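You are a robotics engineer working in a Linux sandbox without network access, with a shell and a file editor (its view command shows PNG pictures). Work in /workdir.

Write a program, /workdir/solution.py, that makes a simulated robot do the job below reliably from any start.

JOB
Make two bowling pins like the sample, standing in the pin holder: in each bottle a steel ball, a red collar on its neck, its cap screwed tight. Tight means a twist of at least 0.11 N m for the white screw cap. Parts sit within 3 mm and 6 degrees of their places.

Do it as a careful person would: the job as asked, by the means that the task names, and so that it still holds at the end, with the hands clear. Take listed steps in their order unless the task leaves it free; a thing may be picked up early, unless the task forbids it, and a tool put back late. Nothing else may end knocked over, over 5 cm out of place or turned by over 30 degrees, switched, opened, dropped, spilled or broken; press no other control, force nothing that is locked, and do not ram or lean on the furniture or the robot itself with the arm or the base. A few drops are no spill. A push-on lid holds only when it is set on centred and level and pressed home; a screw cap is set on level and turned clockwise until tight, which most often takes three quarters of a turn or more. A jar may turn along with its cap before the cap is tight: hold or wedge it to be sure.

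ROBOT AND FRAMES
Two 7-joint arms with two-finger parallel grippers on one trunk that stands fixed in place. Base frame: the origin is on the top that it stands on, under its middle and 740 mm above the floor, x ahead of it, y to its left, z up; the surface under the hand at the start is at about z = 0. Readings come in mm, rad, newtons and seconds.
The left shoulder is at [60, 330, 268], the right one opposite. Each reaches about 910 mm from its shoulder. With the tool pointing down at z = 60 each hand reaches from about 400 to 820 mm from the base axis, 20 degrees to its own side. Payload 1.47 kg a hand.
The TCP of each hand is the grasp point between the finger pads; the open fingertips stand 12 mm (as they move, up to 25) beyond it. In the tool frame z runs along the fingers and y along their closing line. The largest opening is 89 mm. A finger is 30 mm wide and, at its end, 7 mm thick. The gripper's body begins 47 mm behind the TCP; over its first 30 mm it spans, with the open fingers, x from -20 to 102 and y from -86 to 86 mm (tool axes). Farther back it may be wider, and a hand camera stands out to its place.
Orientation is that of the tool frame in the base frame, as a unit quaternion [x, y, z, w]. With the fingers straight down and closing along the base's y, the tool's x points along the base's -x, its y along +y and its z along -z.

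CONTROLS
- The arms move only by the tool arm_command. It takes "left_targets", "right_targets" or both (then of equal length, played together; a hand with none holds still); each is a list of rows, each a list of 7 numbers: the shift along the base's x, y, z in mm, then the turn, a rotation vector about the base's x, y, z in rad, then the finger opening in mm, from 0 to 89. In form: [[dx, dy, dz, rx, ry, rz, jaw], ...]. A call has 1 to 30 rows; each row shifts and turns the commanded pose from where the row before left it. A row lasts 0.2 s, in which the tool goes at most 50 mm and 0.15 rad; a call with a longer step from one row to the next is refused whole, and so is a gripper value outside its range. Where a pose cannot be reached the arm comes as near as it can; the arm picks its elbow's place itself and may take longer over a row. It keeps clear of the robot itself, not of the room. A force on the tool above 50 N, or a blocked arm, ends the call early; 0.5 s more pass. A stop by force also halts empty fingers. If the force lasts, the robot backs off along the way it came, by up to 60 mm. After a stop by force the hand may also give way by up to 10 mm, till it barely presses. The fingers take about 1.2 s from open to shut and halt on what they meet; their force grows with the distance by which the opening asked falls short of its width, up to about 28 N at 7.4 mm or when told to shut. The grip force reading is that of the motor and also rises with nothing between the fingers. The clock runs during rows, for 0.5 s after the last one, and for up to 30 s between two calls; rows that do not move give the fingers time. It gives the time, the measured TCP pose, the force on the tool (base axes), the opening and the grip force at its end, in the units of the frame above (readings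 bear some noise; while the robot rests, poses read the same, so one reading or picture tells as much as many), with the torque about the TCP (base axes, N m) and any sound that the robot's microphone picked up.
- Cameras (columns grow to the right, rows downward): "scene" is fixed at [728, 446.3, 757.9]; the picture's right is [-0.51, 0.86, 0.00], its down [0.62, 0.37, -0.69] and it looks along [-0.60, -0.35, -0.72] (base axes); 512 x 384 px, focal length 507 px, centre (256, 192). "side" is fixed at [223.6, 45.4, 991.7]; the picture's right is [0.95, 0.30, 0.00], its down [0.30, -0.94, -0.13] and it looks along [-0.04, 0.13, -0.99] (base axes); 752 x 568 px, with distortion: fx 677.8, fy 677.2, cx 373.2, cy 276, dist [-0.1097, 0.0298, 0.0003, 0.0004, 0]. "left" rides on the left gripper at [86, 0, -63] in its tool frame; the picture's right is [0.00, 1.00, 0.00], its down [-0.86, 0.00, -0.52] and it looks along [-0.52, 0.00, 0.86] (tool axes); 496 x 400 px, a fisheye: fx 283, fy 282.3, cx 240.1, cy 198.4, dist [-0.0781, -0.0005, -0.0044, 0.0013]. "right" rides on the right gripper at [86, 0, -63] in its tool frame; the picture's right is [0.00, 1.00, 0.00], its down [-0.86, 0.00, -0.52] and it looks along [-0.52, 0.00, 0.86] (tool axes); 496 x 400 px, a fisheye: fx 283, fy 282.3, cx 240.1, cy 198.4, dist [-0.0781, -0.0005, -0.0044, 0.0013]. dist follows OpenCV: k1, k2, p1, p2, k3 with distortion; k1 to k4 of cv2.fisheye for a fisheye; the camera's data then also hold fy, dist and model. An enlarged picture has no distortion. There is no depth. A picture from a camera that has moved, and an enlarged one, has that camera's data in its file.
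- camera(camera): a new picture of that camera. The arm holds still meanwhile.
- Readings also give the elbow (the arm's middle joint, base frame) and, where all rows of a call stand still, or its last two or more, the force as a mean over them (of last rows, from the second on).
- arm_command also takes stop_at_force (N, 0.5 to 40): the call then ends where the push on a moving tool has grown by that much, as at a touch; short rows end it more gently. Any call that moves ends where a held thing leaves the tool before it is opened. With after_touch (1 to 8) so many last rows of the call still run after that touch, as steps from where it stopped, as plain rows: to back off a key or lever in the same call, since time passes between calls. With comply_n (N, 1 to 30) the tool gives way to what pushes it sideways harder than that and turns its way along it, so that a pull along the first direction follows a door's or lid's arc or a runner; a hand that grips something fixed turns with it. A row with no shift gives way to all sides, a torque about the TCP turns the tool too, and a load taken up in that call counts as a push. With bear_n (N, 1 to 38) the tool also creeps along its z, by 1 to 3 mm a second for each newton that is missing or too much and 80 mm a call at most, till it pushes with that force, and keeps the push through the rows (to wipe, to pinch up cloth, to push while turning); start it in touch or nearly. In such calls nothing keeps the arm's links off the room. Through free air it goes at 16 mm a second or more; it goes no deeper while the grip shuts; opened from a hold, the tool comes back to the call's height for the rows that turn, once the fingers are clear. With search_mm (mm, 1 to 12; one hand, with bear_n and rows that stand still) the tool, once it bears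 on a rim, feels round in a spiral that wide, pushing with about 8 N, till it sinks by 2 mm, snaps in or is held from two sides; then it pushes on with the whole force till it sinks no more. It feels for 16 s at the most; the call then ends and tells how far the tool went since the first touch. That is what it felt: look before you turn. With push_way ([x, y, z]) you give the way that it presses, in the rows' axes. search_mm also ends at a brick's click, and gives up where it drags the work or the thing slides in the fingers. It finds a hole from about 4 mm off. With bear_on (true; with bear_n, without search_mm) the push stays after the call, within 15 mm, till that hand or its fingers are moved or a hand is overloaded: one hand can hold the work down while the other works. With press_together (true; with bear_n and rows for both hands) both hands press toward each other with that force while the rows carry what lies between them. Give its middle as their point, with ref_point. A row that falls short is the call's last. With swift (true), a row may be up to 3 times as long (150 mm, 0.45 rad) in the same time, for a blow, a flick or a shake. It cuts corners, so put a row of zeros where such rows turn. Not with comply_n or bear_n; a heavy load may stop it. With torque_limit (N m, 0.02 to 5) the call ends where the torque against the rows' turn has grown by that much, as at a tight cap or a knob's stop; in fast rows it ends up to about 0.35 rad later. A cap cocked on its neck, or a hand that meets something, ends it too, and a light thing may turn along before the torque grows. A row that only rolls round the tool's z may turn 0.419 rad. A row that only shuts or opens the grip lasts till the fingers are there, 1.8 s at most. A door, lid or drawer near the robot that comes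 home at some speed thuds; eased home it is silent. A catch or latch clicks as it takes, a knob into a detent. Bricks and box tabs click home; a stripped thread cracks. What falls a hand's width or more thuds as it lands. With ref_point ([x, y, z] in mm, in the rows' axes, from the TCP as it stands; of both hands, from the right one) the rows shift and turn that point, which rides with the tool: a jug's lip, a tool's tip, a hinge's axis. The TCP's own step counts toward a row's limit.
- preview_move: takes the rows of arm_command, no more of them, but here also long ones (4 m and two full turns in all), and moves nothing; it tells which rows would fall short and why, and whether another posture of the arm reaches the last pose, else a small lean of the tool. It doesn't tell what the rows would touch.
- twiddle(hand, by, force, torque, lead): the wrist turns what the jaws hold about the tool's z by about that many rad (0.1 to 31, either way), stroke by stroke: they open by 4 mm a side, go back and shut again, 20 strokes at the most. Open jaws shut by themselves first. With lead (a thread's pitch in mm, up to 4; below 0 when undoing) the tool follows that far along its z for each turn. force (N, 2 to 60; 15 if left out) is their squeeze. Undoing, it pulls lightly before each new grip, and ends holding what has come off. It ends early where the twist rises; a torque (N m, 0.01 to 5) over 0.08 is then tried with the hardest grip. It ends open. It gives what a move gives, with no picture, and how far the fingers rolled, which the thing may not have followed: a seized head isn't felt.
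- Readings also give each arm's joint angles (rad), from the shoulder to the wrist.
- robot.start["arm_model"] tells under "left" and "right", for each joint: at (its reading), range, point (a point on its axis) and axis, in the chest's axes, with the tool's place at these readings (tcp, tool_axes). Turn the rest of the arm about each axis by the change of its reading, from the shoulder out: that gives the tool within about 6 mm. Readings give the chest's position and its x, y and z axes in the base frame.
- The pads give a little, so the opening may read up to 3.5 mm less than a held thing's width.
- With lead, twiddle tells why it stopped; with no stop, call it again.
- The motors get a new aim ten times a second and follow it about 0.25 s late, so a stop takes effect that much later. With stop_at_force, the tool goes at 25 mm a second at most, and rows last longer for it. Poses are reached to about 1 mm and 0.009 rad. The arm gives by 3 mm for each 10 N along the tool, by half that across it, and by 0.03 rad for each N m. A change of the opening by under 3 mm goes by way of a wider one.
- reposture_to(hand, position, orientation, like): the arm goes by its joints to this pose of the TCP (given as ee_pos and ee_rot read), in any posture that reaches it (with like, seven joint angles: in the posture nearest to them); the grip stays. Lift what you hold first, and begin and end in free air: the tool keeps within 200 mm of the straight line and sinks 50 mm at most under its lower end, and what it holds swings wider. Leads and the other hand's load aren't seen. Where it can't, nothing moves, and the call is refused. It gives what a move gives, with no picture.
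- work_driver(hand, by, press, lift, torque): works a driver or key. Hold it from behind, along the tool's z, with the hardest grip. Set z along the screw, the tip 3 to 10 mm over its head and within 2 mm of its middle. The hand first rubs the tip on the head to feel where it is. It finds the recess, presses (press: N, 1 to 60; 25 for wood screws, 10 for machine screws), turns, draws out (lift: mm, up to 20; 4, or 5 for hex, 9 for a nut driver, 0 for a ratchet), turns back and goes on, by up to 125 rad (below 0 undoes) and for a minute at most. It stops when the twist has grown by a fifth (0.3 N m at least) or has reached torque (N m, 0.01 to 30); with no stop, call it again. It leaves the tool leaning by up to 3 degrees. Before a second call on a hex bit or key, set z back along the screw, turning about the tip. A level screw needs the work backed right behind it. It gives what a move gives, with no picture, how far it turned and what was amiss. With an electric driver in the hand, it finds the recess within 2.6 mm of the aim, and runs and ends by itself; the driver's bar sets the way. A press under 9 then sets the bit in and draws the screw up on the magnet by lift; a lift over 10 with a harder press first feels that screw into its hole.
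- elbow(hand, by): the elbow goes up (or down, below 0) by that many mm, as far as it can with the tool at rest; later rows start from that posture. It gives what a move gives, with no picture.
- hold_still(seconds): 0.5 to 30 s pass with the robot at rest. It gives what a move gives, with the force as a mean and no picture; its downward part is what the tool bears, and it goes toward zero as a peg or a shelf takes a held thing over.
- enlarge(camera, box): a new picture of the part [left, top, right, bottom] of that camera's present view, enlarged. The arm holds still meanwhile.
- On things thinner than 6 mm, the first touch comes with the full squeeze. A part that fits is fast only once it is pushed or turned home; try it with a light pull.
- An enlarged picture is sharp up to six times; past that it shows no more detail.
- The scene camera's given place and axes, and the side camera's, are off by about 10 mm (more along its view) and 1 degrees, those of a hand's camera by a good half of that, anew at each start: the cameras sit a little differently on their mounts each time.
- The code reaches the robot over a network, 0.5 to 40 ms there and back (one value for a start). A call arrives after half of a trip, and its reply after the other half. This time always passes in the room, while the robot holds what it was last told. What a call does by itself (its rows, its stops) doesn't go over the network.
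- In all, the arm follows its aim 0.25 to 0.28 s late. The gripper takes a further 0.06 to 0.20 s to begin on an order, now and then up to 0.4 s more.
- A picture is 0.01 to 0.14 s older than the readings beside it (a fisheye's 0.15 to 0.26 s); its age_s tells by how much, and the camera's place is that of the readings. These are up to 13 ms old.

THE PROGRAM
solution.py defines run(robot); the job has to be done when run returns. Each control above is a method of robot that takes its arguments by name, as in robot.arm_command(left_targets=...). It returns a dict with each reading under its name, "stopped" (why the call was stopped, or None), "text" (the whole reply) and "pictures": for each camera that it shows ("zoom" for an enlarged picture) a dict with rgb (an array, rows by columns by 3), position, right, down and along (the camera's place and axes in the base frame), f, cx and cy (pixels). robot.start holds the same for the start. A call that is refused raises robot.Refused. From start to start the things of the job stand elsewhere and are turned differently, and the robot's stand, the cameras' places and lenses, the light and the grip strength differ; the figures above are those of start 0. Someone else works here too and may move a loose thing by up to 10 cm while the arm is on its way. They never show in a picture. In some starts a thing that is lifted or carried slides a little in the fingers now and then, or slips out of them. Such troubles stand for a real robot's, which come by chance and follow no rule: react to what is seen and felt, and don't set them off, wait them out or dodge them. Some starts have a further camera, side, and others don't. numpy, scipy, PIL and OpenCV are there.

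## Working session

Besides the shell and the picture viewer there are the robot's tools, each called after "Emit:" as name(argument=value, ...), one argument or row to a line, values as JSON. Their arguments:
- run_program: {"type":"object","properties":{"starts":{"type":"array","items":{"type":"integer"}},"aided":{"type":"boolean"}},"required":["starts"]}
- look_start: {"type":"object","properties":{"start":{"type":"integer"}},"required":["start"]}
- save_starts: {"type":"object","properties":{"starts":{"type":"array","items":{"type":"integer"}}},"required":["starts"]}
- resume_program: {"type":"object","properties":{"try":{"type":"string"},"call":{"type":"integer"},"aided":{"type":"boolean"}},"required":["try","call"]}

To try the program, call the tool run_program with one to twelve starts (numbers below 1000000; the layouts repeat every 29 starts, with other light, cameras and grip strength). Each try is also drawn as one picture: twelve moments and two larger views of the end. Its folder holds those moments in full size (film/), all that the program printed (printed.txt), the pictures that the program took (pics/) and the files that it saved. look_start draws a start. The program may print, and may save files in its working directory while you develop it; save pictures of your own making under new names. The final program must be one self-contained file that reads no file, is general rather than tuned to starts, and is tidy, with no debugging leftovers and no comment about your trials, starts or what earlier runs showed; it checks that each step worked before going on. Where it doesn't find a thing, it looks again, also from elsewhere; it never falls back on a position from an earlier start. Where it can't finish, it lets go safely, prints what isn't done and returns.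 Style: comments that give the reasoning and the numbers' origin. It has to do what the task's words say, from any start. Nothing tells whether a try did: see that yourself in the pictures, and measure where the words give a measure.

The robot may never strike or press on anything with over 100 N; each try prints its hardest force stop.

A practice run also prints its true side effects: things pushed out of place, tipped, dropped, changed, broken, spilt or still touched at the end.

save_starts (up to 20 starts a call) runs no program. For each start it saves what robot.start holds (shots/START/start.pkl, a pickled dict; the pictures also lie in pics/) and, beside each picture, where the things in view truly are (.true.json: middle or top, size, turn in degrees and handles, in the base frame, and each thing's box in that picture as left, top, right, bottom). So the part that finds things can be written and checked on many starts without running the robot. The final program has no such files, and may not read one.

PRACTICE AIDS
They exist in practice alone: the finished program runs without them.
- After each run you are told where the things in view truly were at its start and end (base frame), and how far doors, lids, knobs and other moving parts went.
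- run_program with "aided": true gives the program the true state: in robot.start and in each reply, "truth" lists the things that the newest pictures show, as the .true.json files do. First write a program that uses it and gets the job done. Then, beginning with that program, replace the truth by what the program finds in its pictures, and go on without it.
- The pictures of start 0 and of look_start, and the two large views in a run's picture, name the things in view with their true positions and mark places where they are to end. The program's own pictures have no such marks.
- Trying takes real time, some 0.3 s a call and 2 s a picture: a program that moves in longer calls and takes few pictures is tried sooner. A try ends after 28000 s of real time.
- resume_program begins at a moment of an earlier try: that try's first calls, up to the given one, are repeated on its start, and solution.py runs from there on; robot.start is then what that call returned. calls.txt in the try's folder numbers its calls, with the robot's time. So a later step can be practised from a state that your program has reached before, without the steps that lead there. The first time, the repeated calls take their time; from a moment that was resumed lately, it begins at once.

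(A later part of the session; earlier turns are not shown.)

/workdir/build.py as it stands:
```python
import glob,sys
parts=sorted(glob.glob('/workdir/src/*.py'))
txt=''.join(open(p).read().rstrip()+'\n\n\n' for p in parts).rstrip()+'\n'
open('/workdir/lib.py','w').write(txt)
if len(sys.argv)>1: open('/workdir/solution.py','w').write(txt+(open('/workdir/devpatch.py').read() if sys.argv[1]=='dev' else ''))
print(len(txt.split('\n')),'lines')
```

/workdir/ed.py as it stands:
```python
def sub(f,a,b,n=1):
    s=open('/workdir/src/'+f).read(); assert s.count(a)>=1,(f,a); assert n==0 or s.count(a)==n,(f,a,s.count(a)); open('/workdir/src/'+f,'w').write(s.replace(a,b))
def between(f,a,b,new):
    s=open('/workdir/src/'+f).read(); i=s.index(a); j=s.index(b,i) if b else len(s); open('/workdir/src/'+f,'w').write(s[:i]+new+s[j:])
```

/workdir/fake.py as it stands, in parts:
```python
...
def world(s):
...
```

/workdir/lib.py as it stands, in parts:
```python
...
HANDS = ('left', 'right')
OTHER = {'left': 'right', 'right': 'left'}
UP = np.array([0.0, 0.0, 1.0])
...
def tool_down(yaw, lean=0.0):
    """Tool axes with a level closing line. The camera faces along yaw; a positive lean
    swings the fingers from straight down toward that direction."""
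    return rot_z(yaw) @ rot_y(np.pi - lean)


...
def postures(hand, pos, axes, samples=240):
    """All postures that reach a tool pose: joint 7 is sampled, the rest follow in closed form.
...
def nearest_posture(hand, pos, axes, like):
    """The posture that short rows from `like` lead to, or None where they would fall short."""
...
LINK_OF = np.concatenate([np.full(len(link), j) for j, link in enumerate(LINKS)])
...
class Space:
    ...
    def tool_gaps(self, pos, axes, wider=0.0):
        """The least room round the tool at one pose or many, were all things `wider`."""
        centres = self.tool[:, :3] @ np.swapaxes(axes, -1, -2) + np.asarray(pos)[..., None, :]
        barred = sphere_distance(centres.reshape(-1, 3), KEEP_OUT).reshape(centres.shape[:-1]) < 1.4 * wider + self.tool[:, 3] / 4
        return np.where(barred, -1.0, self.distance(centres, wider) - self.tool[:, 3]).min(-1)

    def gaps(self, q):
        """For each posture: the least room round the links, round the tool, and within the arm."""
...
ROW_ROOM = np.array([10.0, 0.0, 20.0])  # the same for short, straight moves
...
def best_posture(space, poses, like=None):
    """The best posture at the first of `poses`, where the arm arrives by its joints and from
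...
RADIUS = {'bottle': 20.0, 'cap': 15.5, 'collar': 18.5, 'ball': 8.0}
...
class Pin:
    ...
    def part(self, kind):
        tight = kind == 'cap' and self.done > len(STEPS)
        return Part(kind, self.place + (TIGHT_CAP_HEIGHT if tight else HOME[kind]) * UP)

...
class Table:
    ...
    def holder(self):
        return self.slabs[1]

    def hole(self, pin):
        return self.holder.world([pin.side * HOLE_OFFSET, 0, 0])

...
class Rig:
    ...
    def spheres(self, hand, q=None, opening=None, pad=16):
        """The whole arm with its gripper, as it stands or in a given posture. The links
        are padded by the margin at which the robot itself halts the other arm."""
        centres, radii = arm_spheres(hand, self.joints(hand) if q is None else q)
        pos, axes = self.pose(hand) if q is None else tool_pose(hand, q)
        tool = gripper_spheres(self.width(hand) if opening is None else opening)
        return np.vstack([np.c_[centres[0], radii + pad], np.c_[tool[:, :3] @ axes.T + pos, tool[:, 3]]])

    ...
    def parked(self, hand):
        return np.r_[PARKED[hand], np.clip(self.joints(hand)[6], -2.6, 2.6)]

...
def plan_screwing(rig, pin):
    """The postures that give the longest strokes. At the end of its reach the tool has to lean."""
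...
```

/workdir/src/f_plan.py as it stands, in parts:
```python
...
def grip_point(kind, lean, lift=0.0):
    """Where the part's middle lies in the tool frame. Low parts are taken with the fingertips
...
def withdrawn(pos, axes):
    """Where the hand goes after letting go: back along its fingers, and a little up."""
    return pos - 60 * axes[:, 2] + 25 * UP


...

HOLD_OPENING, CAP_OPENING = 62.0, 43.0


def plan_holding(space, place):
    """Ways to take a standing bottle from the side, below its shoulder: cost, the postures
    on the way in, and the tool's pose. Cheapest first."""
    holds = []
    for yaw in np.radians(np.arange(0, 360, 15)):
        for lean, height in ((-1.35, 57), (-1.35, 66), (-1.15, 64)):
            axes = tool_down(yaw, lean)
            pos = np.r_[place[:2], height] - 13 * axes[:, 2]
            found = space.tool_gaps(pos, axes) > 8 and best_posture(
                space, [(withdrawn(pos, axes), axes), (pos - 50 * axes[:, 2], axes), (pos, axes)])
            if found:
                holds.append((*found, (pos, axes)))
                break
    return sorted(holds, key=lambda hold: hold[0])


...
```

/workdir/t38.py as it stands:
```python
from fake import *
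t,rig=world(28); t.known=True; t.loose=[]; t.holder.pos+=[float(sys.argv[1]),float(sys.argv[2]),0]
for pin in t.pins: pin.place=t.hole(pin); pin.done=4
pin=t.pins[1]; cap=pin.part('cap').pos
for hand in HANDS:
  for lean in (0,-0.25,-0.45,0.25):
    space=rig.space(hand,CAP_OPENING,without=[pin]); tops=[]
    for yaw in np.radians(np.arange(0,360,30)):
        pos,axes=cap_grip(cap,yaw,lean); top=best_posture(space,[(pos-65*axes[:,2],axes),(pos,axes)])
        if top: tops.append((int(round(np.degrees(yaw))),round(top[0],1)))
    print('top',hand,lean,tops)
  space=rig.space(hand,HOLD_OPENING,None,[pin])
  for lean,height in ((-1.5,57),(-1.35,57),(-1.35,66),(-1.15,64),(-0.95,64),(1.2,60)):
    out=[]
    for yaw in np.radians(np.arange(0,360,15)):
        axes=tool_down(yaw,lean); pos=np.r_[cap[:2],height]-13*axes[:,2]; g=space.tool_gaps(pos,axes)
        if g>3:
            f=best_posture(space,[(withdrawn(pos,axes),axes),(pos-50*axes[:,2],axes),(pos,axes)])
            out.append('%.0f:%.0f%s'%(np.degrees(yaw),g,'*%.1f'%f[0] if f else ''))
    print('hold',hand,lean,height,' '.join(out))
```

View /workdir/runs/038_start86/film.png

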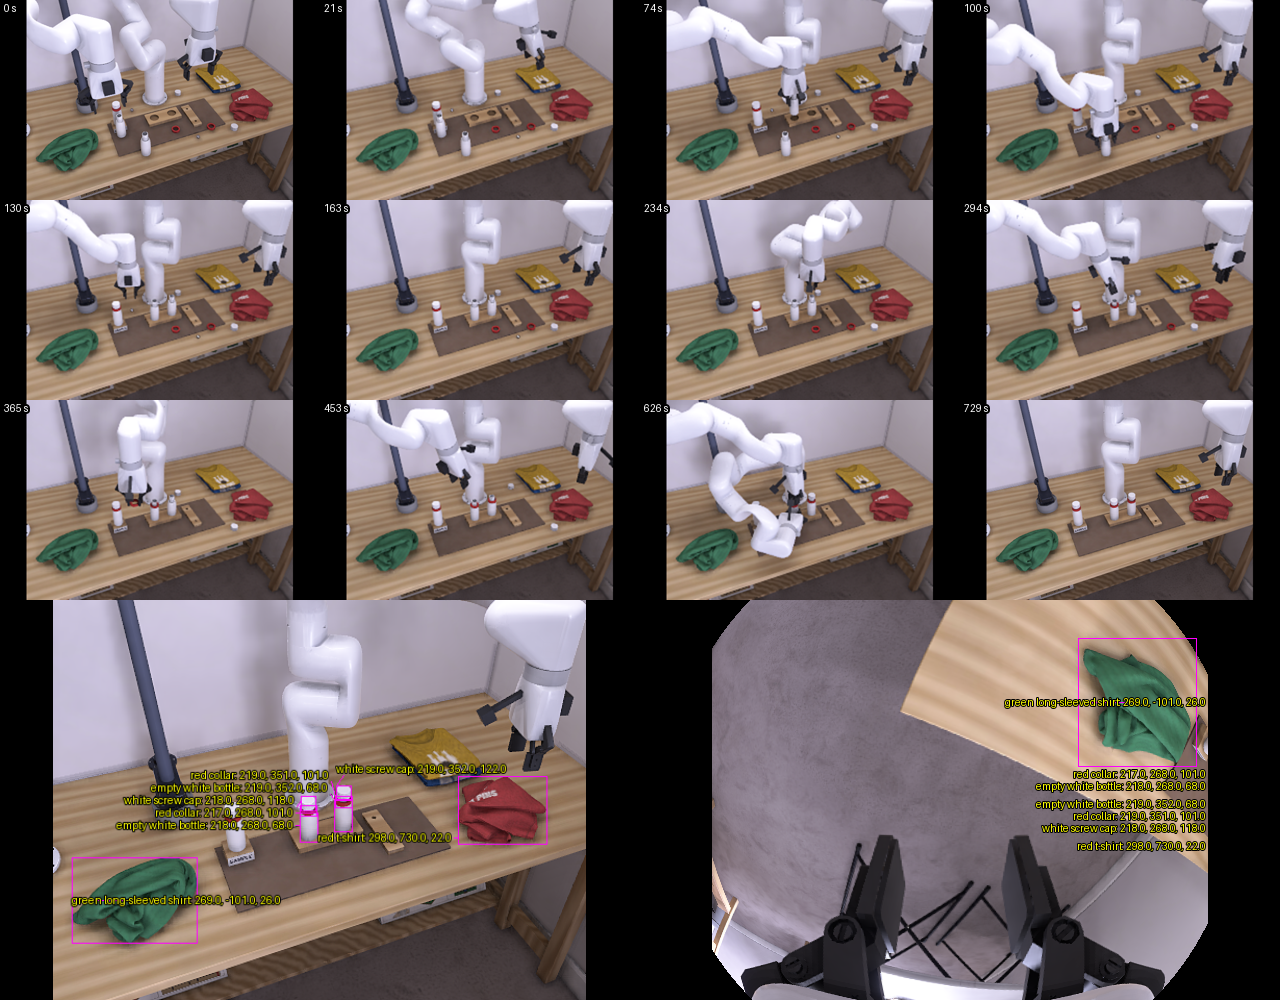

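```bash
cd /workdir && python3 build.py && cat fake.py && python3 t38.py -3 0 | cut -c1-260 && python3 t39.py -3 0 | cut -c1-200 | head -60
```

```text
1776 lines
from ds import *; import json
def truth_of(s):
    T={}
    for f in glob.glob(f'/workdir/shots/{s}/**/*.true.json',recursive=True):
        d=json.load(open(f))
        for t in (d if isinstance(d,list) else d.get('things',[])): T[(t['name'],tuple(t['centre']))]=t
    return list(T.values())
DOMES=None
def world(s):
    global DOMES
    if DOMES is None:
        if not os.path.exists('/workdir/domes.pkl'):
            views,_,_=load('/workdir/runs/025_start8/survey.pkl'); t=Table(); t.slabs=list(calibrate(views)); t.find_parts(views); pickle.dump(t.domes-[*t.slabs[0].pos,0],open('/workdir/domes.pkl','wb'))
        DOMES=pickle.load(open('/workdir/domes.pkl','rb'))
    T=truth_of(s); t=Table(); h=np.array([x for x in T if kind(x)=='holder'][0]['centre'])*[1,1,0]; b=h+[40,0,0]; A=rot_z(np.pi/2)
    t.slabs=[Slab('board',b,A),Slab('holder',h,A),Slab('strip',b+[0,125,0])]; t.sample=Part('bottle',b+[-60,-205,86]); t.domes=DOMES+[*b,0]
    for x in sorted(T,key=lambda x:kind(x)=='ball'):
        k=kind(x)
        if k not in PROFILES: continue
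        p=Part(k,x['centre'])
        if k=='bottle' and x['tilt']>45: p.axes=tilted(np.radians(x['yaw']-90),np.pi/2)
        elif k!='ball' and x['tilt']:
            d=(p.pos-b)[:2]; az=(0 if d[0]>0 else np.pi) if abs(abs(d[0])-100)<abs(abs(d[1])-250) else np.sign(d[1])*np.pi/2
            p.axes=tilted(az,np.radians(x['tilt']))
        t.rest(p); t.loose.append(p)
    class R: start=pickle.load(open(f'/workdir/shots/{s}/start.pkl','rb'))
    return t,Rig(R,t)
top left 0 [(60, 1.6), (120, 2.1), (150, 2.7), (180, 1.7), (210, 1.6), (240, 1.8), (300, 2.6), (330, 4.7)]
top left -0.25 [(60, 1.7), (90, 2.5), (300, 1.8), (330, 1.2)]
top left -0.45 [(0, 0.9), (30, 1.2), (60, 1.8), (90, 1.0), (270, 2.3), (300, 1.1), (330, 1.0)]
top left 0.25 [(120, 1.1), (150, 1.0), (180, 1.0), (210, 1.0), (240, 1.0), (270, 2.5)]
hold left -1.5 57 
hold left -1.35 57 0:12*0.9 15:12*1.0 75:3*0.8 90:5*1.1 105:3*1.3 345:12*0.9
hold left -1.35 66 0:21*0.9 15:21*1.0 30:9*0.9 45:9*0.8 60:9*0.7 75:11*0.8 90:13*1.1 105:12*1.2 345:15*0.9
hold left -1.15 64 0:22*1.1 15:24*1.1 30:24*1.0 45:24*1.0 60:24*0.9 75:24*1.1 90:24*1.0 105:24*1.8 345:13*1.0
hold left -0.95 64 0:22*1.3 15:25*1.4 30:25*1.3 45:25*1.3 60:25*1.3 75:25*1.1 90:25*0.8 105:25*1.0 345:10*1.3
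hold left 1.2 60 
top right 0 []
top right -0.25 [(300, 0.1)]
top right -0.45 [(270, 0.1), (300, 0.3), (330, 0.3)]
top right 0.25 [(120, 0.1), (150, 0.2)]
hold right -1.5 57 
hold right -1.35 57 0:12 15:12 75:3 90:5 105:3 345:12
hold right -1.35 66 0:21 15:21 30:9 45:9 60:9 75:11 90:13 105:12 345:15
hold right -1.15 64 0:22 15:24 30:24 45:24 60:24 75:24 90:24 105:24 345:13
hold right -0.95 64 0:22 15:25 30:25 45:25 60:25 75:25 90:25 105:22 345:10
hold right 1.2 60 

  yaw 180 reachable, tool gap -29 [-20.75 -28.89 131.19];  yaw 195 reachable, tool gap -20 [-11.69 -19.69 131.29];  yaw 210 reachable, tool gap -9 [ -2.05  -8.91 131.35];  yaw 225 reachable, tool gap 
-0.25 yaw 5.0 [2.97 5.97] free [0 0 0 0 0 0 1 1 1 1 1 1 0 0 0 0]
    hold [-0.25 -0.94 -0.22] [-2.   0.9  1.   2.5 -0.1  1.4 -2.4] LLLLLLLLTTTTTTTT
    hold [-0.49 -0.85 -0.22] [-1.8  1.   1.   2.4 -0.2  1.6 -2.4] LLLLLLLLLTTTTTTT
    hold [-0.   -0.98 -0.22] [-2.1  0.7  0.9  2.6  0.1  1.3 -2.6] LLLLLLLLTTTTTTTT
    hold [-0.85 -0.49 -0.22] [ 1.5 -1.4 -1.9  2.2 -0.5  2.  -2.1] LLLLTTT111TTTTTT
    hold [-0.69 -0.69 -0.22] [ 1.4 -1.2 -2.   2.3 -0.4  1.8 -2.2] LLLLTTT11111TTTT
    hold [-0.94 -0.25 -0.22] [ 1.7 -1.3 -2.   2.2 -0.5  2.  -2.2] LLLLTTT111TTTT1T
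    hold [-0.98  0.   -0.22] [ 1.8 -1.6 -1.9  2.1 -0.7  2.2 -2. ] LLLLTTT1TTTT111T
    hold [ 0.25 -0.94 -0.22] [-2.2  0.5  0.9  2.7  0.3  1.3 -2.7] LLLLLLLTTT1TTTTT
-0.25 yaw 5.2 [3.04 6.04] free [0 0 0 0 0 1 1 1 1 1 1 1 0 0 0 0]
    hold [-0.25 -0.94 -0.22] [-2.   0.9  1.   2.5 -0.1  1.4 -2.4] LLLLLLLLTTTTTTTT
    hold [-0.49 -0.85 -0.22] [-1.8  1.   1.   2.4 -0.2  1.6 -2.4] LLLLLLLLLTTTTTTT
    hold [-0.   -0.98 -0.22] [-2.1  0.7  0.9  2.6  0.1  1.3 -2.6] LLLLLLLTTTTTTTTT
    hold [-0.69 -0.69 -0.22] [-1.8  1.4  1.2  2.3 -0.5  1.8 -2.1] LLLLLLLLLTTTTTTT
    hold [-0.85 -0.49 -0.22] [ 1.5 -1.4 -1.9  2.2 -0.5  2.  -2.1] LLLLTTT111TTTTTT
    hold [-0.94 -0.25 -0.22] [ 1.7 -1.3 -2.   2.2 -0.5  2.  -2.2] LLLLTTT11TTTT11T
    hold [-0.98  0.   -0.22] [ 1.8 -1.6 -1.9  2.1 -0.7  2.2 -2. ] LLLLTTT1TTTT111T
    hold [ 0.25 -0.94 -0.22] [-1.9  0.4  0.6  2.7  0.4  1.3 -2.9] LLLLLLLLTTTTTTTT
  yaw 180 reachable, tool gap -67 [-70.57 -67.11 131.25];  yaw 195 reachable, tool gap -51 [-67.06 -51.24 131.37];  yaw 210 reachable, tool gap -33 [-35.33 -33.4  131.42];  yaw 225 reachable, tool gap
-0.45 yaw 4.7 [3.11 5.91] free [0 0 0 0 0 0 1 1 1 1 1 1 1 1 0]
    hold [-0.25 -0.94 -0.22] [-1.9  0.7  0.9  2.5  0.   1.4 -2.6] LLLLLLLTTTTTTTT
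    hold [-0.49 -0.85 -0.22] [-1.8  1.   1.   2.4 -0.2  1.6 -2.4] LLLLLLLTTTTTTTT
    hold [-0.   -0.98 -0.22] [-2.1  0.7  0.9  2.6  0.1  1.3 -2.6] LLLLLLTTT1TTTTT
    hold [-0.69 -0.69 -0.22] [-1.7  1.2  1.1  2.3 -0.3  1.7 -2.3] LLLLLLLLTTTTTTT
    hold [-0.85 -0.49 -0.22] [ 1.5 -1.4 -1.9  2.2 -0.5  2.  -2.1] LLLLLLT111TTTTT
    hold [-0.94 -0.25 -0.22] [ 1.7 -1.3 -2.   2.2 -0.5  2.  -2.2] LLLLLLT111TTTT1
    hold [ 0.25 -0.94 -0.22] [-1.9  0.4  0.6  2.7  0.4  1.3 -2.9] LLLLLLLTTTTTTTT
    hold [-0.98  0.   -0.22] [ 1.8 -1.6 -1.9  2.1 -0.7  2.2 -2. ] LLLLLLT1TTTTT11
-0.45 yaw 5.0 [2.97 5.97] free [0 0 0 0 0 0 1 1 1 1 1 1 1 1 0 0]
    hold [-0.25 -0.94 -0.22] [-1.9  0.7  0.9  2.5  0.   1.4 -2.6] LLLLLLLLTTTTTTTT
    hold [-0.49 -0.85 -0.22] [-1.8  0.9  1.   2.4 -0.1  1.6 -2.5] LLLLLLLLTTTTTTTT
    hold [-0.69 -0.69 -0.22] [-1.7  1.2  1.1  2.3 -0.3  1.7 -2.3] LLLLLLLLTTTTTTTT
    hold [-0.   -0.98 -0.22] [-1.9  0.5  0.7  2.6  0.3  1.4 -2.8] LLLLLLLLTTTTTTTT
    hold [ 0.25 -0.94 -0.22] [-1.9  0.4  0.6  2.7  0.4  1.3 -2.9] LLLLLLLLTTTTTTTT
    hold [-0.85 -0.49 -0.22] [-1.6  1.4  1.2  2.2 -0.5  1.9 -2.1] LLLLLLLLLTTTTTTT
    hold [-0.94 -0.25 -0.22] [ 1.7 -1.3 -2.   2.2 -0.5  2.  -2.2] LLLLLLTT11TTTTT1
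    hold [-0.98  0.   -0.22] [ 1.8 -1.6 -1.9  2.1 -0.7  2.2 -2. ] LLLLLLLT1TTTTT11
  yaw 0 reachable, tool gap -29 [-20.75 -28.89 131.19];  yaw 15 reachable, tool gap -20 [-11.69 -19.69 131.29];  yaw 30 reachable, tool gap -9 [ -2.05  -8.91 131.35];  yaw 45 reachable, tool gap -9 [ 
0.25 yaw 1.8 [1.63 2.83] free [1 1 1 1 1 1 1]
    hold [-0.25 -0.94 -0.22] [-2.   0.9  1.   2.5 -0.1  1.4 -2.4] TTTTTTT
    hold [-0.49 -0.85 -0.22] [-1.8  1.   1.   2.4 -0.2  1.6 -2.4] TTTTTTT
    hold [-0.   -0.98 -0.22] [-2.1  0.7  0.9  2.6  0.1  1.3 -2.6] TTTTTTT
    hold [-0.85 -0.49 -0.22] [ 1.5 -1.4 -1.9  2.2 -0.5  2.  -2.1] 1TTTTTT
    hold [-0.69 -0.69 -0.22] [ 1.4 -1.2 -2.   2.3 -0.4  1.8 -2.2] 111TTTT
    hold [-0.94 -0.25 -0.22] [ 1.7 -1.3 -2.   2.2 -0.5  2.  -2.2] 1TTTT11
    hold [-0.98  0.   -0.22] [ 1.8 -1.6 -1.9  2.1 -0.7  2.2 -2. ] TTT1111
    hold [ 0.25 -0.94 -0.22] [-2.2  0.5  0.9  2.7  0.3  1.3 -2.7] T1111TT
0.25 yaw 2.1 [1.69 2.89] free [1 1 1 1 1 1 1]
    hold [-0.25 -0.94 -0.22] [-2.   0.9  1.   2.5 -0.1  1.4 -2.4] TTTTTTT
    hold [-0.49 -0.85 -0.22] [-1.8  1.   1.   2.4 -0.2  1.6 -2.4] TTTTTTT
    hold [-0.   -0.98 -0.22] [-2.1  0.7  0.9  2.6  0.1  1.3 -2.6] TTTTTTT
    hold [-0.69 -0.69 -0.22] [-1.8  1.4  1.2  2.3 -0.5  1.8 -2.1] TTTTTTT
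    hold [-0.85 -0.49 -0.22] [ 1.5 -1.4 -1.9  2.2 -0.5  2.  -2.1] 1TTTTTT
    hold [-0.94 -0.25 -0.22] [ 1.7 -1.3 -2.   2.2 -0.5  2.  -2.2] TTTT111
    hold [-0.98  0.   -0.22] [ 1.8 -1.6 -1.9  2.1 -0.7  2.2 -2. ] TTT1111
    hold [ 0.25 -0.94 -0.22] [-1.9  0.4  0.6  2.7  0.4  1.3 -2.9] TTTTTTT
  yaw 0 reachable, tool gap -67 [-70.57 -67.11 131.25];  yaw 15 reachable, tool gap -51 [-67.06 -51.24 131.37];  yaw 30 reachable, tool gap -33 [-35.33 -33.4  131.42];  yaw 45 reachable, tool gap -8 [
0.45 yaw 1.8 [1.43 2.83] free [1 1 1 1 1 1 1 1]
```

```bash
cd /workdir && cat t37.py && cat > t42.py <<'E'
from fake import *
seen=set()
for s in range(29):
    t,rig=world(s); key=tuple(t.holder.pos[:2].round(-1))
    if key in seen: continue
    seen.add(key); t.known=True; t.loose=[]
    for pin in t.pins: pin.place=t.hole(pin); pin.done=4
    out=[]
    for pin in t.pins:
        t0=time.time(); p=plan_screwing(rig,pin)
        out.append('%s %s lean %.2f span %.1f hold %s %.0fs'%(pin.place[:2].round(),p.hand,p.lean,p.yaws[1]-p.yaws[0],p.hold[1][:,2].round(1),time.time()-t0) if p else None)
    print(s,out)
E
python3 t42.py
```

```text
from fake import *
for s in (28,12):
    t,rig=world(s); t.known=True; h=t.holder.pos.copy(); L=t.loose
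    print([(p.kind,p.pos.round().tolist()) for p in L])
    for d,keep in (((0,0),None),((-6,6),None),((-15,15),None),((0,0),0),((0,0),1)):
        t.holder.pos=h+[*d,0]; t.loose=[] if keep is None else [p for p in L if p.kind!='bottle']+[[p for p in L if p.kind=='bottle'][keep]]
        for pin in t.pins: pin.place=t.hole(pin); pin.done=4*(pin.side>0)
        t0=time.time(); p=plan_screwing(rig,t.pins[1])
        print(s,d,keep,p and (p.hand,p.lean,np.round(p.yaws,1),p.above.round(1),'hold',p.hold[1][:,2].round(2),p.beside.round(1)))
t,rig=world(28); t.known=True; t.loose=[]
for pin in t.pins: pin.place=t.hole(pin); pin.done=2
pin=t.pins[1]
for lean in (0,-15,-30,-45,15,30):
    lean=np.radians(lean); ax=tool_down(0,lean); held=Grip(-ax@grip_point('collar',lean),ax,lean,50,0).holding('collar')
    for hand in HANDS:
        r=plan_setting(rig,hand,held,pin.part('collar').pos,60,[pin],True); print(hand[0],round(np.degrees(lean)),r and (round(r[0],1),r[1].round(1)),end='; ')
    print()
0 ['[270. 117.] left lean 0.00 span 2.2 hold [-0.9  0.3 -0.2] 1s', '[270. 203.] right lean 0.00 span 2.0 hold [-0.7 -0.7 -0.2] 1s']
3 ['[220.  67.] left lean 0.00 span 2.2 hold [-0.9 -0.3 -0.2] 1s', '[220. 153.] right lean 0.00 span 2.2 hold [-1.   0.  -0.2] 1s']
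9 ['[220. 117.] right lean 0.00 span 2.2 hold [-0.9  0.3 -0.2] 2s', '[220. 203.] right lean 0.00 span 2.2 hold [-0.9 -0.3 -0.2] 2s']
11 ['[220. 217.] right lean 0.00 span 2.2 hold [-0.9 -0.3 -0.2] 2s', '[220. 303.] right lean 0.00 span 2.2 hold [-0.9 -0.3 -0.2] 1s']
12 ['[220. 267.] right lean 0.00 span 2.2 hold [-0.9  0.3 -0.2] 1s', '[220. 353.] right lean -0.25 span 1.2 hold [-0.5 -0.8 -0.2] 1s']
13 ['[220. 167.] right lean 0.00 span 2.2 hold [-0.9 -0.3 -0.2] 1s', '[220. 253.] right lean 0.00 span 2.2 hold [-0.9 -0.3 -0.2] 1s']
14 ['[270. 217.] right lean 0.00 span 2.2 hold [-0.9 -0.3 -0.2] 2s', '[270. 303.] right lean 0.00 span 2.0 hold [-0.5 -0.8 -0.2] 1s']
16 ['[270. 167.] left lean 0.00 span 2.2 hold [-0.9  0.3 -0.2] 1s', '[270. 253.] right lean 0.00 span 2.0 hold [-0.7 -0.7 -0.2] 1s']
```

```bash
cd /workdir && cat ed.py && grep -n "def circle" -A5 src/c_camera.py && cat src/c_camera.py | sed -n 195,263p && cat dry.py
```

```text
def sub(f,a,b,n=1):
    s=open('/workdir/src/'+f).read(); assert s.count(a)>=1,(f,a); assert n==0 or s.count(a)==n,(f,a,s.count(a)); open('/workdir/src/'+f,'w').write(s.replace(a,b))
def between(f,a,b,new):
    s=open('/workdir/src/'+f).read(); i=s.index(a); j=s.index(b,i) if b else len(s); open('/workdir/src/'+f,'w').write(s[:i]+new+s[j:])
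130:def circle(radius, height, at=(0, 0), count=48):
131-    angle = np.linspace(0, 2 * np.pi, count, endpoint=False)
132-    return np.c_[at[0] + radius * np.cos(angle), at[1] + radius * np.sin(angle), np.full(count, float(height))]
133-
134-
135-def rectangle(half, height):
    # Of several edges the stronger wins, with a mild preference for the nearer.
    merit = np.where(peak & (slope > 0) & (abs(steps) <= span), np.sqrt(abs(slope)) * (1 - 0.5 * (steps / span) ** 2), 0)
    best, row = np.clip(merit.argmax(1), 1, len(steps) - 2), np.arange(len(pixels))
    before, top, after = (slope[row, best + k] for k in (-1, 0, 1))
    offset = steps[best] + 0.25 * (before - after) / np.minimum(before - 2 * top + after, -1e-6)
    found = (merit[row, best] > 0) & (top > 0.006)  # above the slope that grain alone gives
    return points, np.einsum('nij,nj->ni', motion, normals), -offset, found


def freedom(shift, turn, axes=np.eye(3)):
    """How far a thing may plausibly be from its assumed pose, along and about the given axes."""
    return block_diag(axes * np.asarray(shift, float), axes * np.asarray(turn, float))


def fit(views, things, freedoms, reaches, lenses=()):
    """Move the things, and the given cameras on their mounts, till the outlines lie on the
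    pictures' edges. Gives the share of the outlines that does, and how many points were seen."""
    lenses = list(lenses)
    play = freedom([10] * 3, [0.02] * 3)
    total = np.zeros(6 * (len(things) + len(lenses)))
    for reach in reaches:
        rows, misses, usable, scales = [], [], [], []
        for view in views:
            for k, thing in enumerate(things):
                for outline in thing.outlines(view):
                    for solid in (solid for cover in thing.behind for solid in cover.solids()):
                        outline = outline.only((overlap(view, outline.points, solid) < -1.5)
                                               | (outline.points[:, 2] > solid[:, 2].max() + 1))
                    points, growth, miss, found = trace(view, outline, reach)
                    row = np.zeros((len(points), len(total) // 6, 6))
                    row[:, k] = np.c_[growth, np.cross(points - thing.pos, growth)] @ freedoms[k]
                    if view.lens in lenses:
                        row[:, len(things) + lenses.index(view.lens)] = -np.c_[
                            growth @ view.mount, np.cross(points - view.pos, growth) @ view.mount] @ play
                    rows.append(row.reshape(len(points), len(total)))
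                    misses.append(miss)
                    usable.append(found)
                    scales.append(np.maximum(0.3, 0.2 * reach * np.linalg.norm(growth, axis=1)))
        if not sum(map(len, misses)):
            return 0.0, 0
        rows, misses, usable, scales = map(np.concatenate, (rows, misses, usable, scales))
        step = np.zeros(len(total))
        for widen in (4, 2, 1, 1, 1):  # reweighting, so that wrong edges lose their say
            weights = usable / (1 + ((misses + rows @ step) / (widen * scales)) ** 2)
            weighted = rows.T * weights
            step = np.linalg.solve(weighted @ rows + np.eye(len(total)), -weighted @ misses - total)
        total += step
        for thing, free, change in zip(things, freedoms, step.reshape(-1, 6)):
            change = free @ change
            thing.pos, thing.axes = thing.pos + change[:3], Rotation.from_rotvec(change[3:]).as_matrix() @ thing.axes
        for lens, change in zip(lenses, step.reshape(-1, 6)[len(things):]):
            lens.fix = lens.fix + play @ change
            for view in views:
                view.correct()
    return float(np.mean(usable & (abs(misses + rows @ step) < np.maximum(1, 2 * scales)))), len(misses)



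def best_fit(view, guesses, free):
    """Fit each guess of a thing's pose to an enlarged picture, till one is clearly right. A fit
    far from the first guess counts for less. Gives the best, or None where all are poor."""
    best, expected = (0.42, None), guesses[0].pos
    for thing in guesses:
        share, count = fit([view], [thing], [free], (4, 2.5, 1.5, 0.8, 0.5))
        merit = share * (count > 30) - 0.02 * min(10, np.linalg.norm(thing.pos - expected))
        best = max(best, (merit, thing), key=lambda pair: pair[0])
        if best[0] > 0.74:
            break
    return best[1]
# kinematic dry run with ideal perception
from fake import *; import lib, copy
lib.time.sleep=lambda s:None
class Bot:
    class Refused(Exception): pass
    def __init__(s,start):
        s.start=start; s.q={h:np.array(start[h+'_joint angles']) for h in HANDS}; s.w={h:88. for h in HANDS}; s.size=0; s.turned=0; s.n={'rep':0,'arm':0,'pic':0}; s.job=None; s.minrow=np.full(3,99.)
    def reply(s,stopped=None):
        r={'stopped':stopped,'t':0,'text':''}
        for h in HANDS:
            p,A=tool_pose(h,s.q[h]); tq=max(0,s.turned-9.2)*0.55*(1 if p[2]>100 else -1)
            r.update({h+'_ee_pos':p.tolist(),h+'_ee_rot':Rotation.from_matrix(A).as_quat().tolist(),h+'_joint angles':s.q[h].tolist(),h+'_gripper_width':s.w[h],h+'_force':[0,0,0],h+'_ft_torque':[0,0,tq]})
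        return r
    def reposture_to(s,hand,position,orientation,like): s.q[hand]=np.array(like); s.n['rep']+=1; return s.reply()
    def arm_command(s,left_targets=None,right_targets=None,ref_point=None,bear_n=None,torque_limit=None,**k):
        h='left' if left_targets else 'right'; rows=np.array(left_targets or right_targets); p,A=tool_pose(h,s.q[h]); s.n['arm']+=1
        assert len(rows)<=30 and np.linalg.norm(rows[:,:3],axis=1).max()<=50 and np.linalg.norm(rows[:,3:6],axis=1).max()<=0.15 and 0<=rows[0,6]<=89,rows
        ref=np.array(ref_point or [0,0,0.]); stop=None
        if bear_n and not abs(rows[:,5]).any() and s.job.rig.held[h]:
            L=s.job.rig.load(h); onpin=any(flat_gap(L.pos,x.place)<5 for x in s.job.table.pins); rows[0,2]=(HOME[L.kind] if onpin else 6+HALF_HEIGHT[L.kind])-L.pos[2]
        for r in rows:
            R=Rotation.from_rotvec(r[3:6]).as_matrix(); p=p+ref+r[:3]-R@ref; ref=R@ref; A=R@A
            q=nearest_posture(h,p,A,s.q[h])
            if q is None: print('   short',h,p); break
            s.q[h]=q
            if ref_point and r[5]:
                s.turned-=r[5]
                if torque_limit and s.turned>9.4: stop='torque'; break
        s.w[h]=rows[-1,6] or s.size
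        return s.reply(stop)
    def preview_move(s,**k): return {'stopped':None,'text':''}
    def camera(s,camera): s.n['pic']+=1; return {'pictures':{camera:s.start['pictures'][camera]}}
    def enlarge(s,camera,box):
        s.n['pic']+=1
        if not(0<=box[0]<box[2]<=496 and 0<=box[1]<box[3]<=400): print('box',box)
        return {'pictures':{'zoom':s.start['pictures'][camera]}}
lib.fit=lambda *a:(0.9,100)
_clasp=Job.clasp
def clasp(self,hand,kind): self.rig.robot.size=2*RADIUS[kind]-0.3; _clasp(self,hand,kind)
Job.clasp=clasp
Job.inspect=lambda self,view,pin,kind: Part(kind,pin.place+(TIGHT_CAP_HEIGHT if self.rig.robot.turned>9 else HOME[kind])*UP)
_hb=Job.holds_ball
Job.holds_ball=lambda self,pin: (_hb(self,pin),True)[1]
_t=Job.tighten
def tighten(self,pin): self.rig.robot.turned=0; _t(self,pin); self.rig.robot.turned=0
Job.tighten=tighten
_aside=Job.set_aside
def aside(self,h): print('   aside',self.rig.held[h].kind); _aside(self,h)
Job.set_aside=aside
_init=Job.__init__
def init(self,robot): _init(self,robot); robot.job=self
Job.__init__=init
for s in map(int,sys.argv[1:]):
    t,rig=world(s); t0=time.time()
    def update(self,views):
        if not self.slabs: self.slabs,self.sample,self.loose,self.domes=t.slabs,t.sample,t.loose,t.domes
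        for pin in self.pins: pin.place=self.hole(pin)
        self.known=True
    Table.update=update
    b=Bot(rig.robot.start); print(s,end=': '); run(b); print('    ',b.n,'%.0fs'%(time.time()-t0),flush=True)
```

```bash
cd /workdir && cat > /tmp/e.py <<'E'
from ed import *
between('f_plan.py','def plan_holding(',None,'''def plan_holding(space, place, carry):
    """Ways to take a standing bottle from the side, below its shoulder, and to bring it through
    the shifts in `carry`: cost, the postures on the way, and the tool's pose. Cheapest first."""
    holds = []
    for yaw in np.radians(np.arange(0, 360, 15)):
        for lean, height in ((-1.35, 57), (-1.35, 66), (-1.15, 64)):
            axes = tool_down(yaw, lean)
            pos = np.r_[place[:2], height] - 13 * axes[:, 2]
            way = [withdrawn(pos, axes), pos - 50 * axes[:, 2], pos] + [pos + shift for shift in carry]
            found = space.tool_gaps(np.array(way[2:]), axes).min() > 8 and best_posture(space, [(at, axes) for at in way])
            if found:
                holds.append((*found, (pos, axes)))
                break
    return sorted(holds, key=lambda hold: hold[0])


def cap_grip(cap, yaw, above=0.0):
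    axes = tool_down(yaw)
    return cap + above * UP - axes @ grip_point('cap', 0), axes


def sweep(hand, cap, yaw, posture):
    """The yaws, to both sides of the given one, at which the arm reaches a cap, and its postures."""
    found = {yaw: posture}
    for step in (0.2, -0.2):
        at, q = yaw, posture
        while abs(at - yaw) < 3 and (q := nearest_posture(hand, *cap_grip(cap, at + step), q)) is not None:
            at += step
            if q[3] > 0.75 and abs(q[6]) < 2.85:  # short of the straight elbow and the roll's ends
                found[at] = q
    return np.array(sorted(found)), np.array([found[at] for at in sorted(found)])


@dataclass
class Screwing:
    """One hand turns a cap from above, between two yaws, while the other holds the bottle."""
    hand: str
    above: np.ndarray
    yaws: tuple
    beside: np.ndarray
    hold: tuple
    carry: list


def plan_screwing(rig, pin):
    """The postures that give the longest strokes. Right in front of an arm's foot there is no room
    for both hands; there the holding hand lifts the pin out and brings it before the holder."""
    along, across, _ = rig.table.holder.axes.T
    front = 80 * np.sign(across[0]) * across
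    for carry in ([], [22 * UP, 22 * UP + front, front - 100 * pin.side * along]):
        cap, plans = pin.part('cap').pos + (carry[-1] if carry else 0), []
        for hand in HANDS:
            other, space, tops = OTHER[hand], rig.space(hand, CAP_OPENING, without=[pin]), []
            for yaw in np.radians(np.arange(0, 360, 30)):
                top = best_posture(space, [cap_grip(cap, yaw, OVER_CAP), cap_grip(cap, yaw)])
                tops += [(*top, yaw)] if top else []
            for top_cost, top, yaw in sorted(tops, key=lambda top: top[0])[:2]:
                yaws, turning = sweep(hand, cap, yaw, top[1])
                links = np.vstack([rig.spheres(hand, rig.parked(hand))] + [rig.spheres(hand, q)[:len(LINK_OF)] for q in top])
                for hold_cost, hold, pose in plan_holding(rig.space(other, HOLD_OPENING, None, [pin], links), pin.place, carry)[:8]:
                    space = rig.space(hand, CAP_OPENING, None, [pin], rig.spheres(other, hold[-1], 2 * RADIUS['bottle']))
                    runs, count = ndimage.label((space.gaps(turning) >= ROW_ROOM + [0, 6, 5]).all(1))
                    run = np.flatnonzero(runs == 1 + np.argmax(np.bincount(runs)[1:])) if count else []
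                    if len(run) > 4:
                        run = run[max(0, len(run) // 2 - 7):][:15]  # 2.8 rad at most, which one call can turn
                        ends = tuple(yaws[run[[0, -1]]])
                        above = nearest_posture(hand, *cap_grip(cap, np.mean(ends), OVER_CAP), turning[run[len(run) // 2]])
                        if above is not None:
                            plans.append((top_cost + hold_cost + 60 / len(run), Screwing(hand, above, ends, hold[0], pose, carry)))
        if plans:
            return min(plans, key=lambda plan: plan[0])[1]
    return None
''')
sub('f_plan.py','HOLD_OPENING, CAP_OPENING = 62.0, 43.0\n','HOLD_OPENING, CAP_OPENING = 62.0, 43.0\nOVER_CAP = 65.0  # from this far above its grip the hand looks at a cap that it is to turn\n')
E
PYTHONPATH=. python3 /tmp/e.py && python3 build.py && cat > t42.py <<'E'
from fake import *
t,rig=world(28); t.known=True; t.loose=[]; h=t.holder.pos.copy()
for d in ((0,0),(-4,0),(-8,5),(5,-5),(0,-20),(0,-35),(-20,20),(20,40),(50,0),(50,50),(-40,-60),(0,60)):
    t.holder.pos=h+[*d,0]
    for pin in t.pins: pin.place=t.hole(pin); pin.done=4
    out=[]
    for pin in t.pins:
        t0=time.time(); p=plan_screwing(rig,pin)
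        out.append('%s %s carry %d span %.1f hold %s %.0fs'%(pin.place[:2].round(),p.hand,len(p.carry),p.yaws[1]-p.yaws[0],p.hold[1][:,2].round(1),time.time()-t0) if p else None)
    print(d,out)
E
python3 t42.py
```

```text
1777 lines
(0, 0) ['[220. 267.] right carry 0 span 2.2 hold [-0.9  0.3 -0.2] 1s', '[220. 353.] right carry 3 span 2.2 hold [-0.9 -0.3 -0.2] 2s']
(-4, 0) ['[216. 267.] right carry 0 span 2.2 hold [-0.9  0.3 -0.2] 1s', '[216. 353.] right carry 3 span 2.2 hold [-0.9 -0.3 -0.2] 1s']
(-8, 5) ['[212. 272.] right carry 0 span 2.2 hold [-0.9 -0.3 -0.2] 1s', '[212. 358.] right carry 3 span 2.2 hold [-0.  -1.  -0.2] 1s']
(5, -5) ['[225. 262.] right carry 0 span 2.2 hold [-0.9  0.3 -0.2] 1s', '[225. 348.] right carry 3 span 2.2 hold [-0.9  0.3 -0.2] 1s']
(0, -20) ['[220. 247.] right carry 0 span 2.2 hold [-0.9  0.3 -0.2] 1s', '[220. 333.] right carry 0 span 2.2 hold [-0.8 -0.5 -0.2] 1s']
(0, -35) ['[220. 232.] right carry 0 span 2.2 hold [-0.8  0.5 -0.2] 1s', '[220. 318.] right carry 0 span 2.2 hold [-0.9  0.3 -0.2] 1s']
(-20, 20) ['[200. 287.] left carry 0 span 1.8 hold [-0.9  0.3 -0.2] 1s', '[200. 373.] right carry 3 span 2.2 hold [-0.3 -0.9 -0.2] 2s']
(20, 40) ['[240. 307.] right carry 0 span 2.2 hold [-0.8  0.5 -0.2] 2s', '[240. 393.] right carry 3 span 2.2 hold [-0.5 -0.8 -0.2] 2s']
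(50, 0) ['[270. 267.] left carry 0 span 2.2 hold [-0.8  0.5 -0.2] 2s', '[270. 353.] right carry 3 span 2.2 hold [-0.7 -0.7 -0.2] 2s']
(50, 50) ['[270. 317.] right carry 0 span 2.2 hold [-0.7  0.7 -0.2] 1s', None]
(-40, -60) ['[180. 207.] left carry 0 span 1.4 hold [-1.   0.  -0.2] 1s', '[180. 293.] right carry 3 span 2.2 hold [-0.7 -0.7 -0.2] 2s']
(0, 60) ['[220. 327.] right carry 0 span 2.2 hold [-0.9 -0.3 -0.2] 1s', '[220. 413.] right carry 3 span 2.2 hold [-0.5 -0.8 -0.2] 2s']
```

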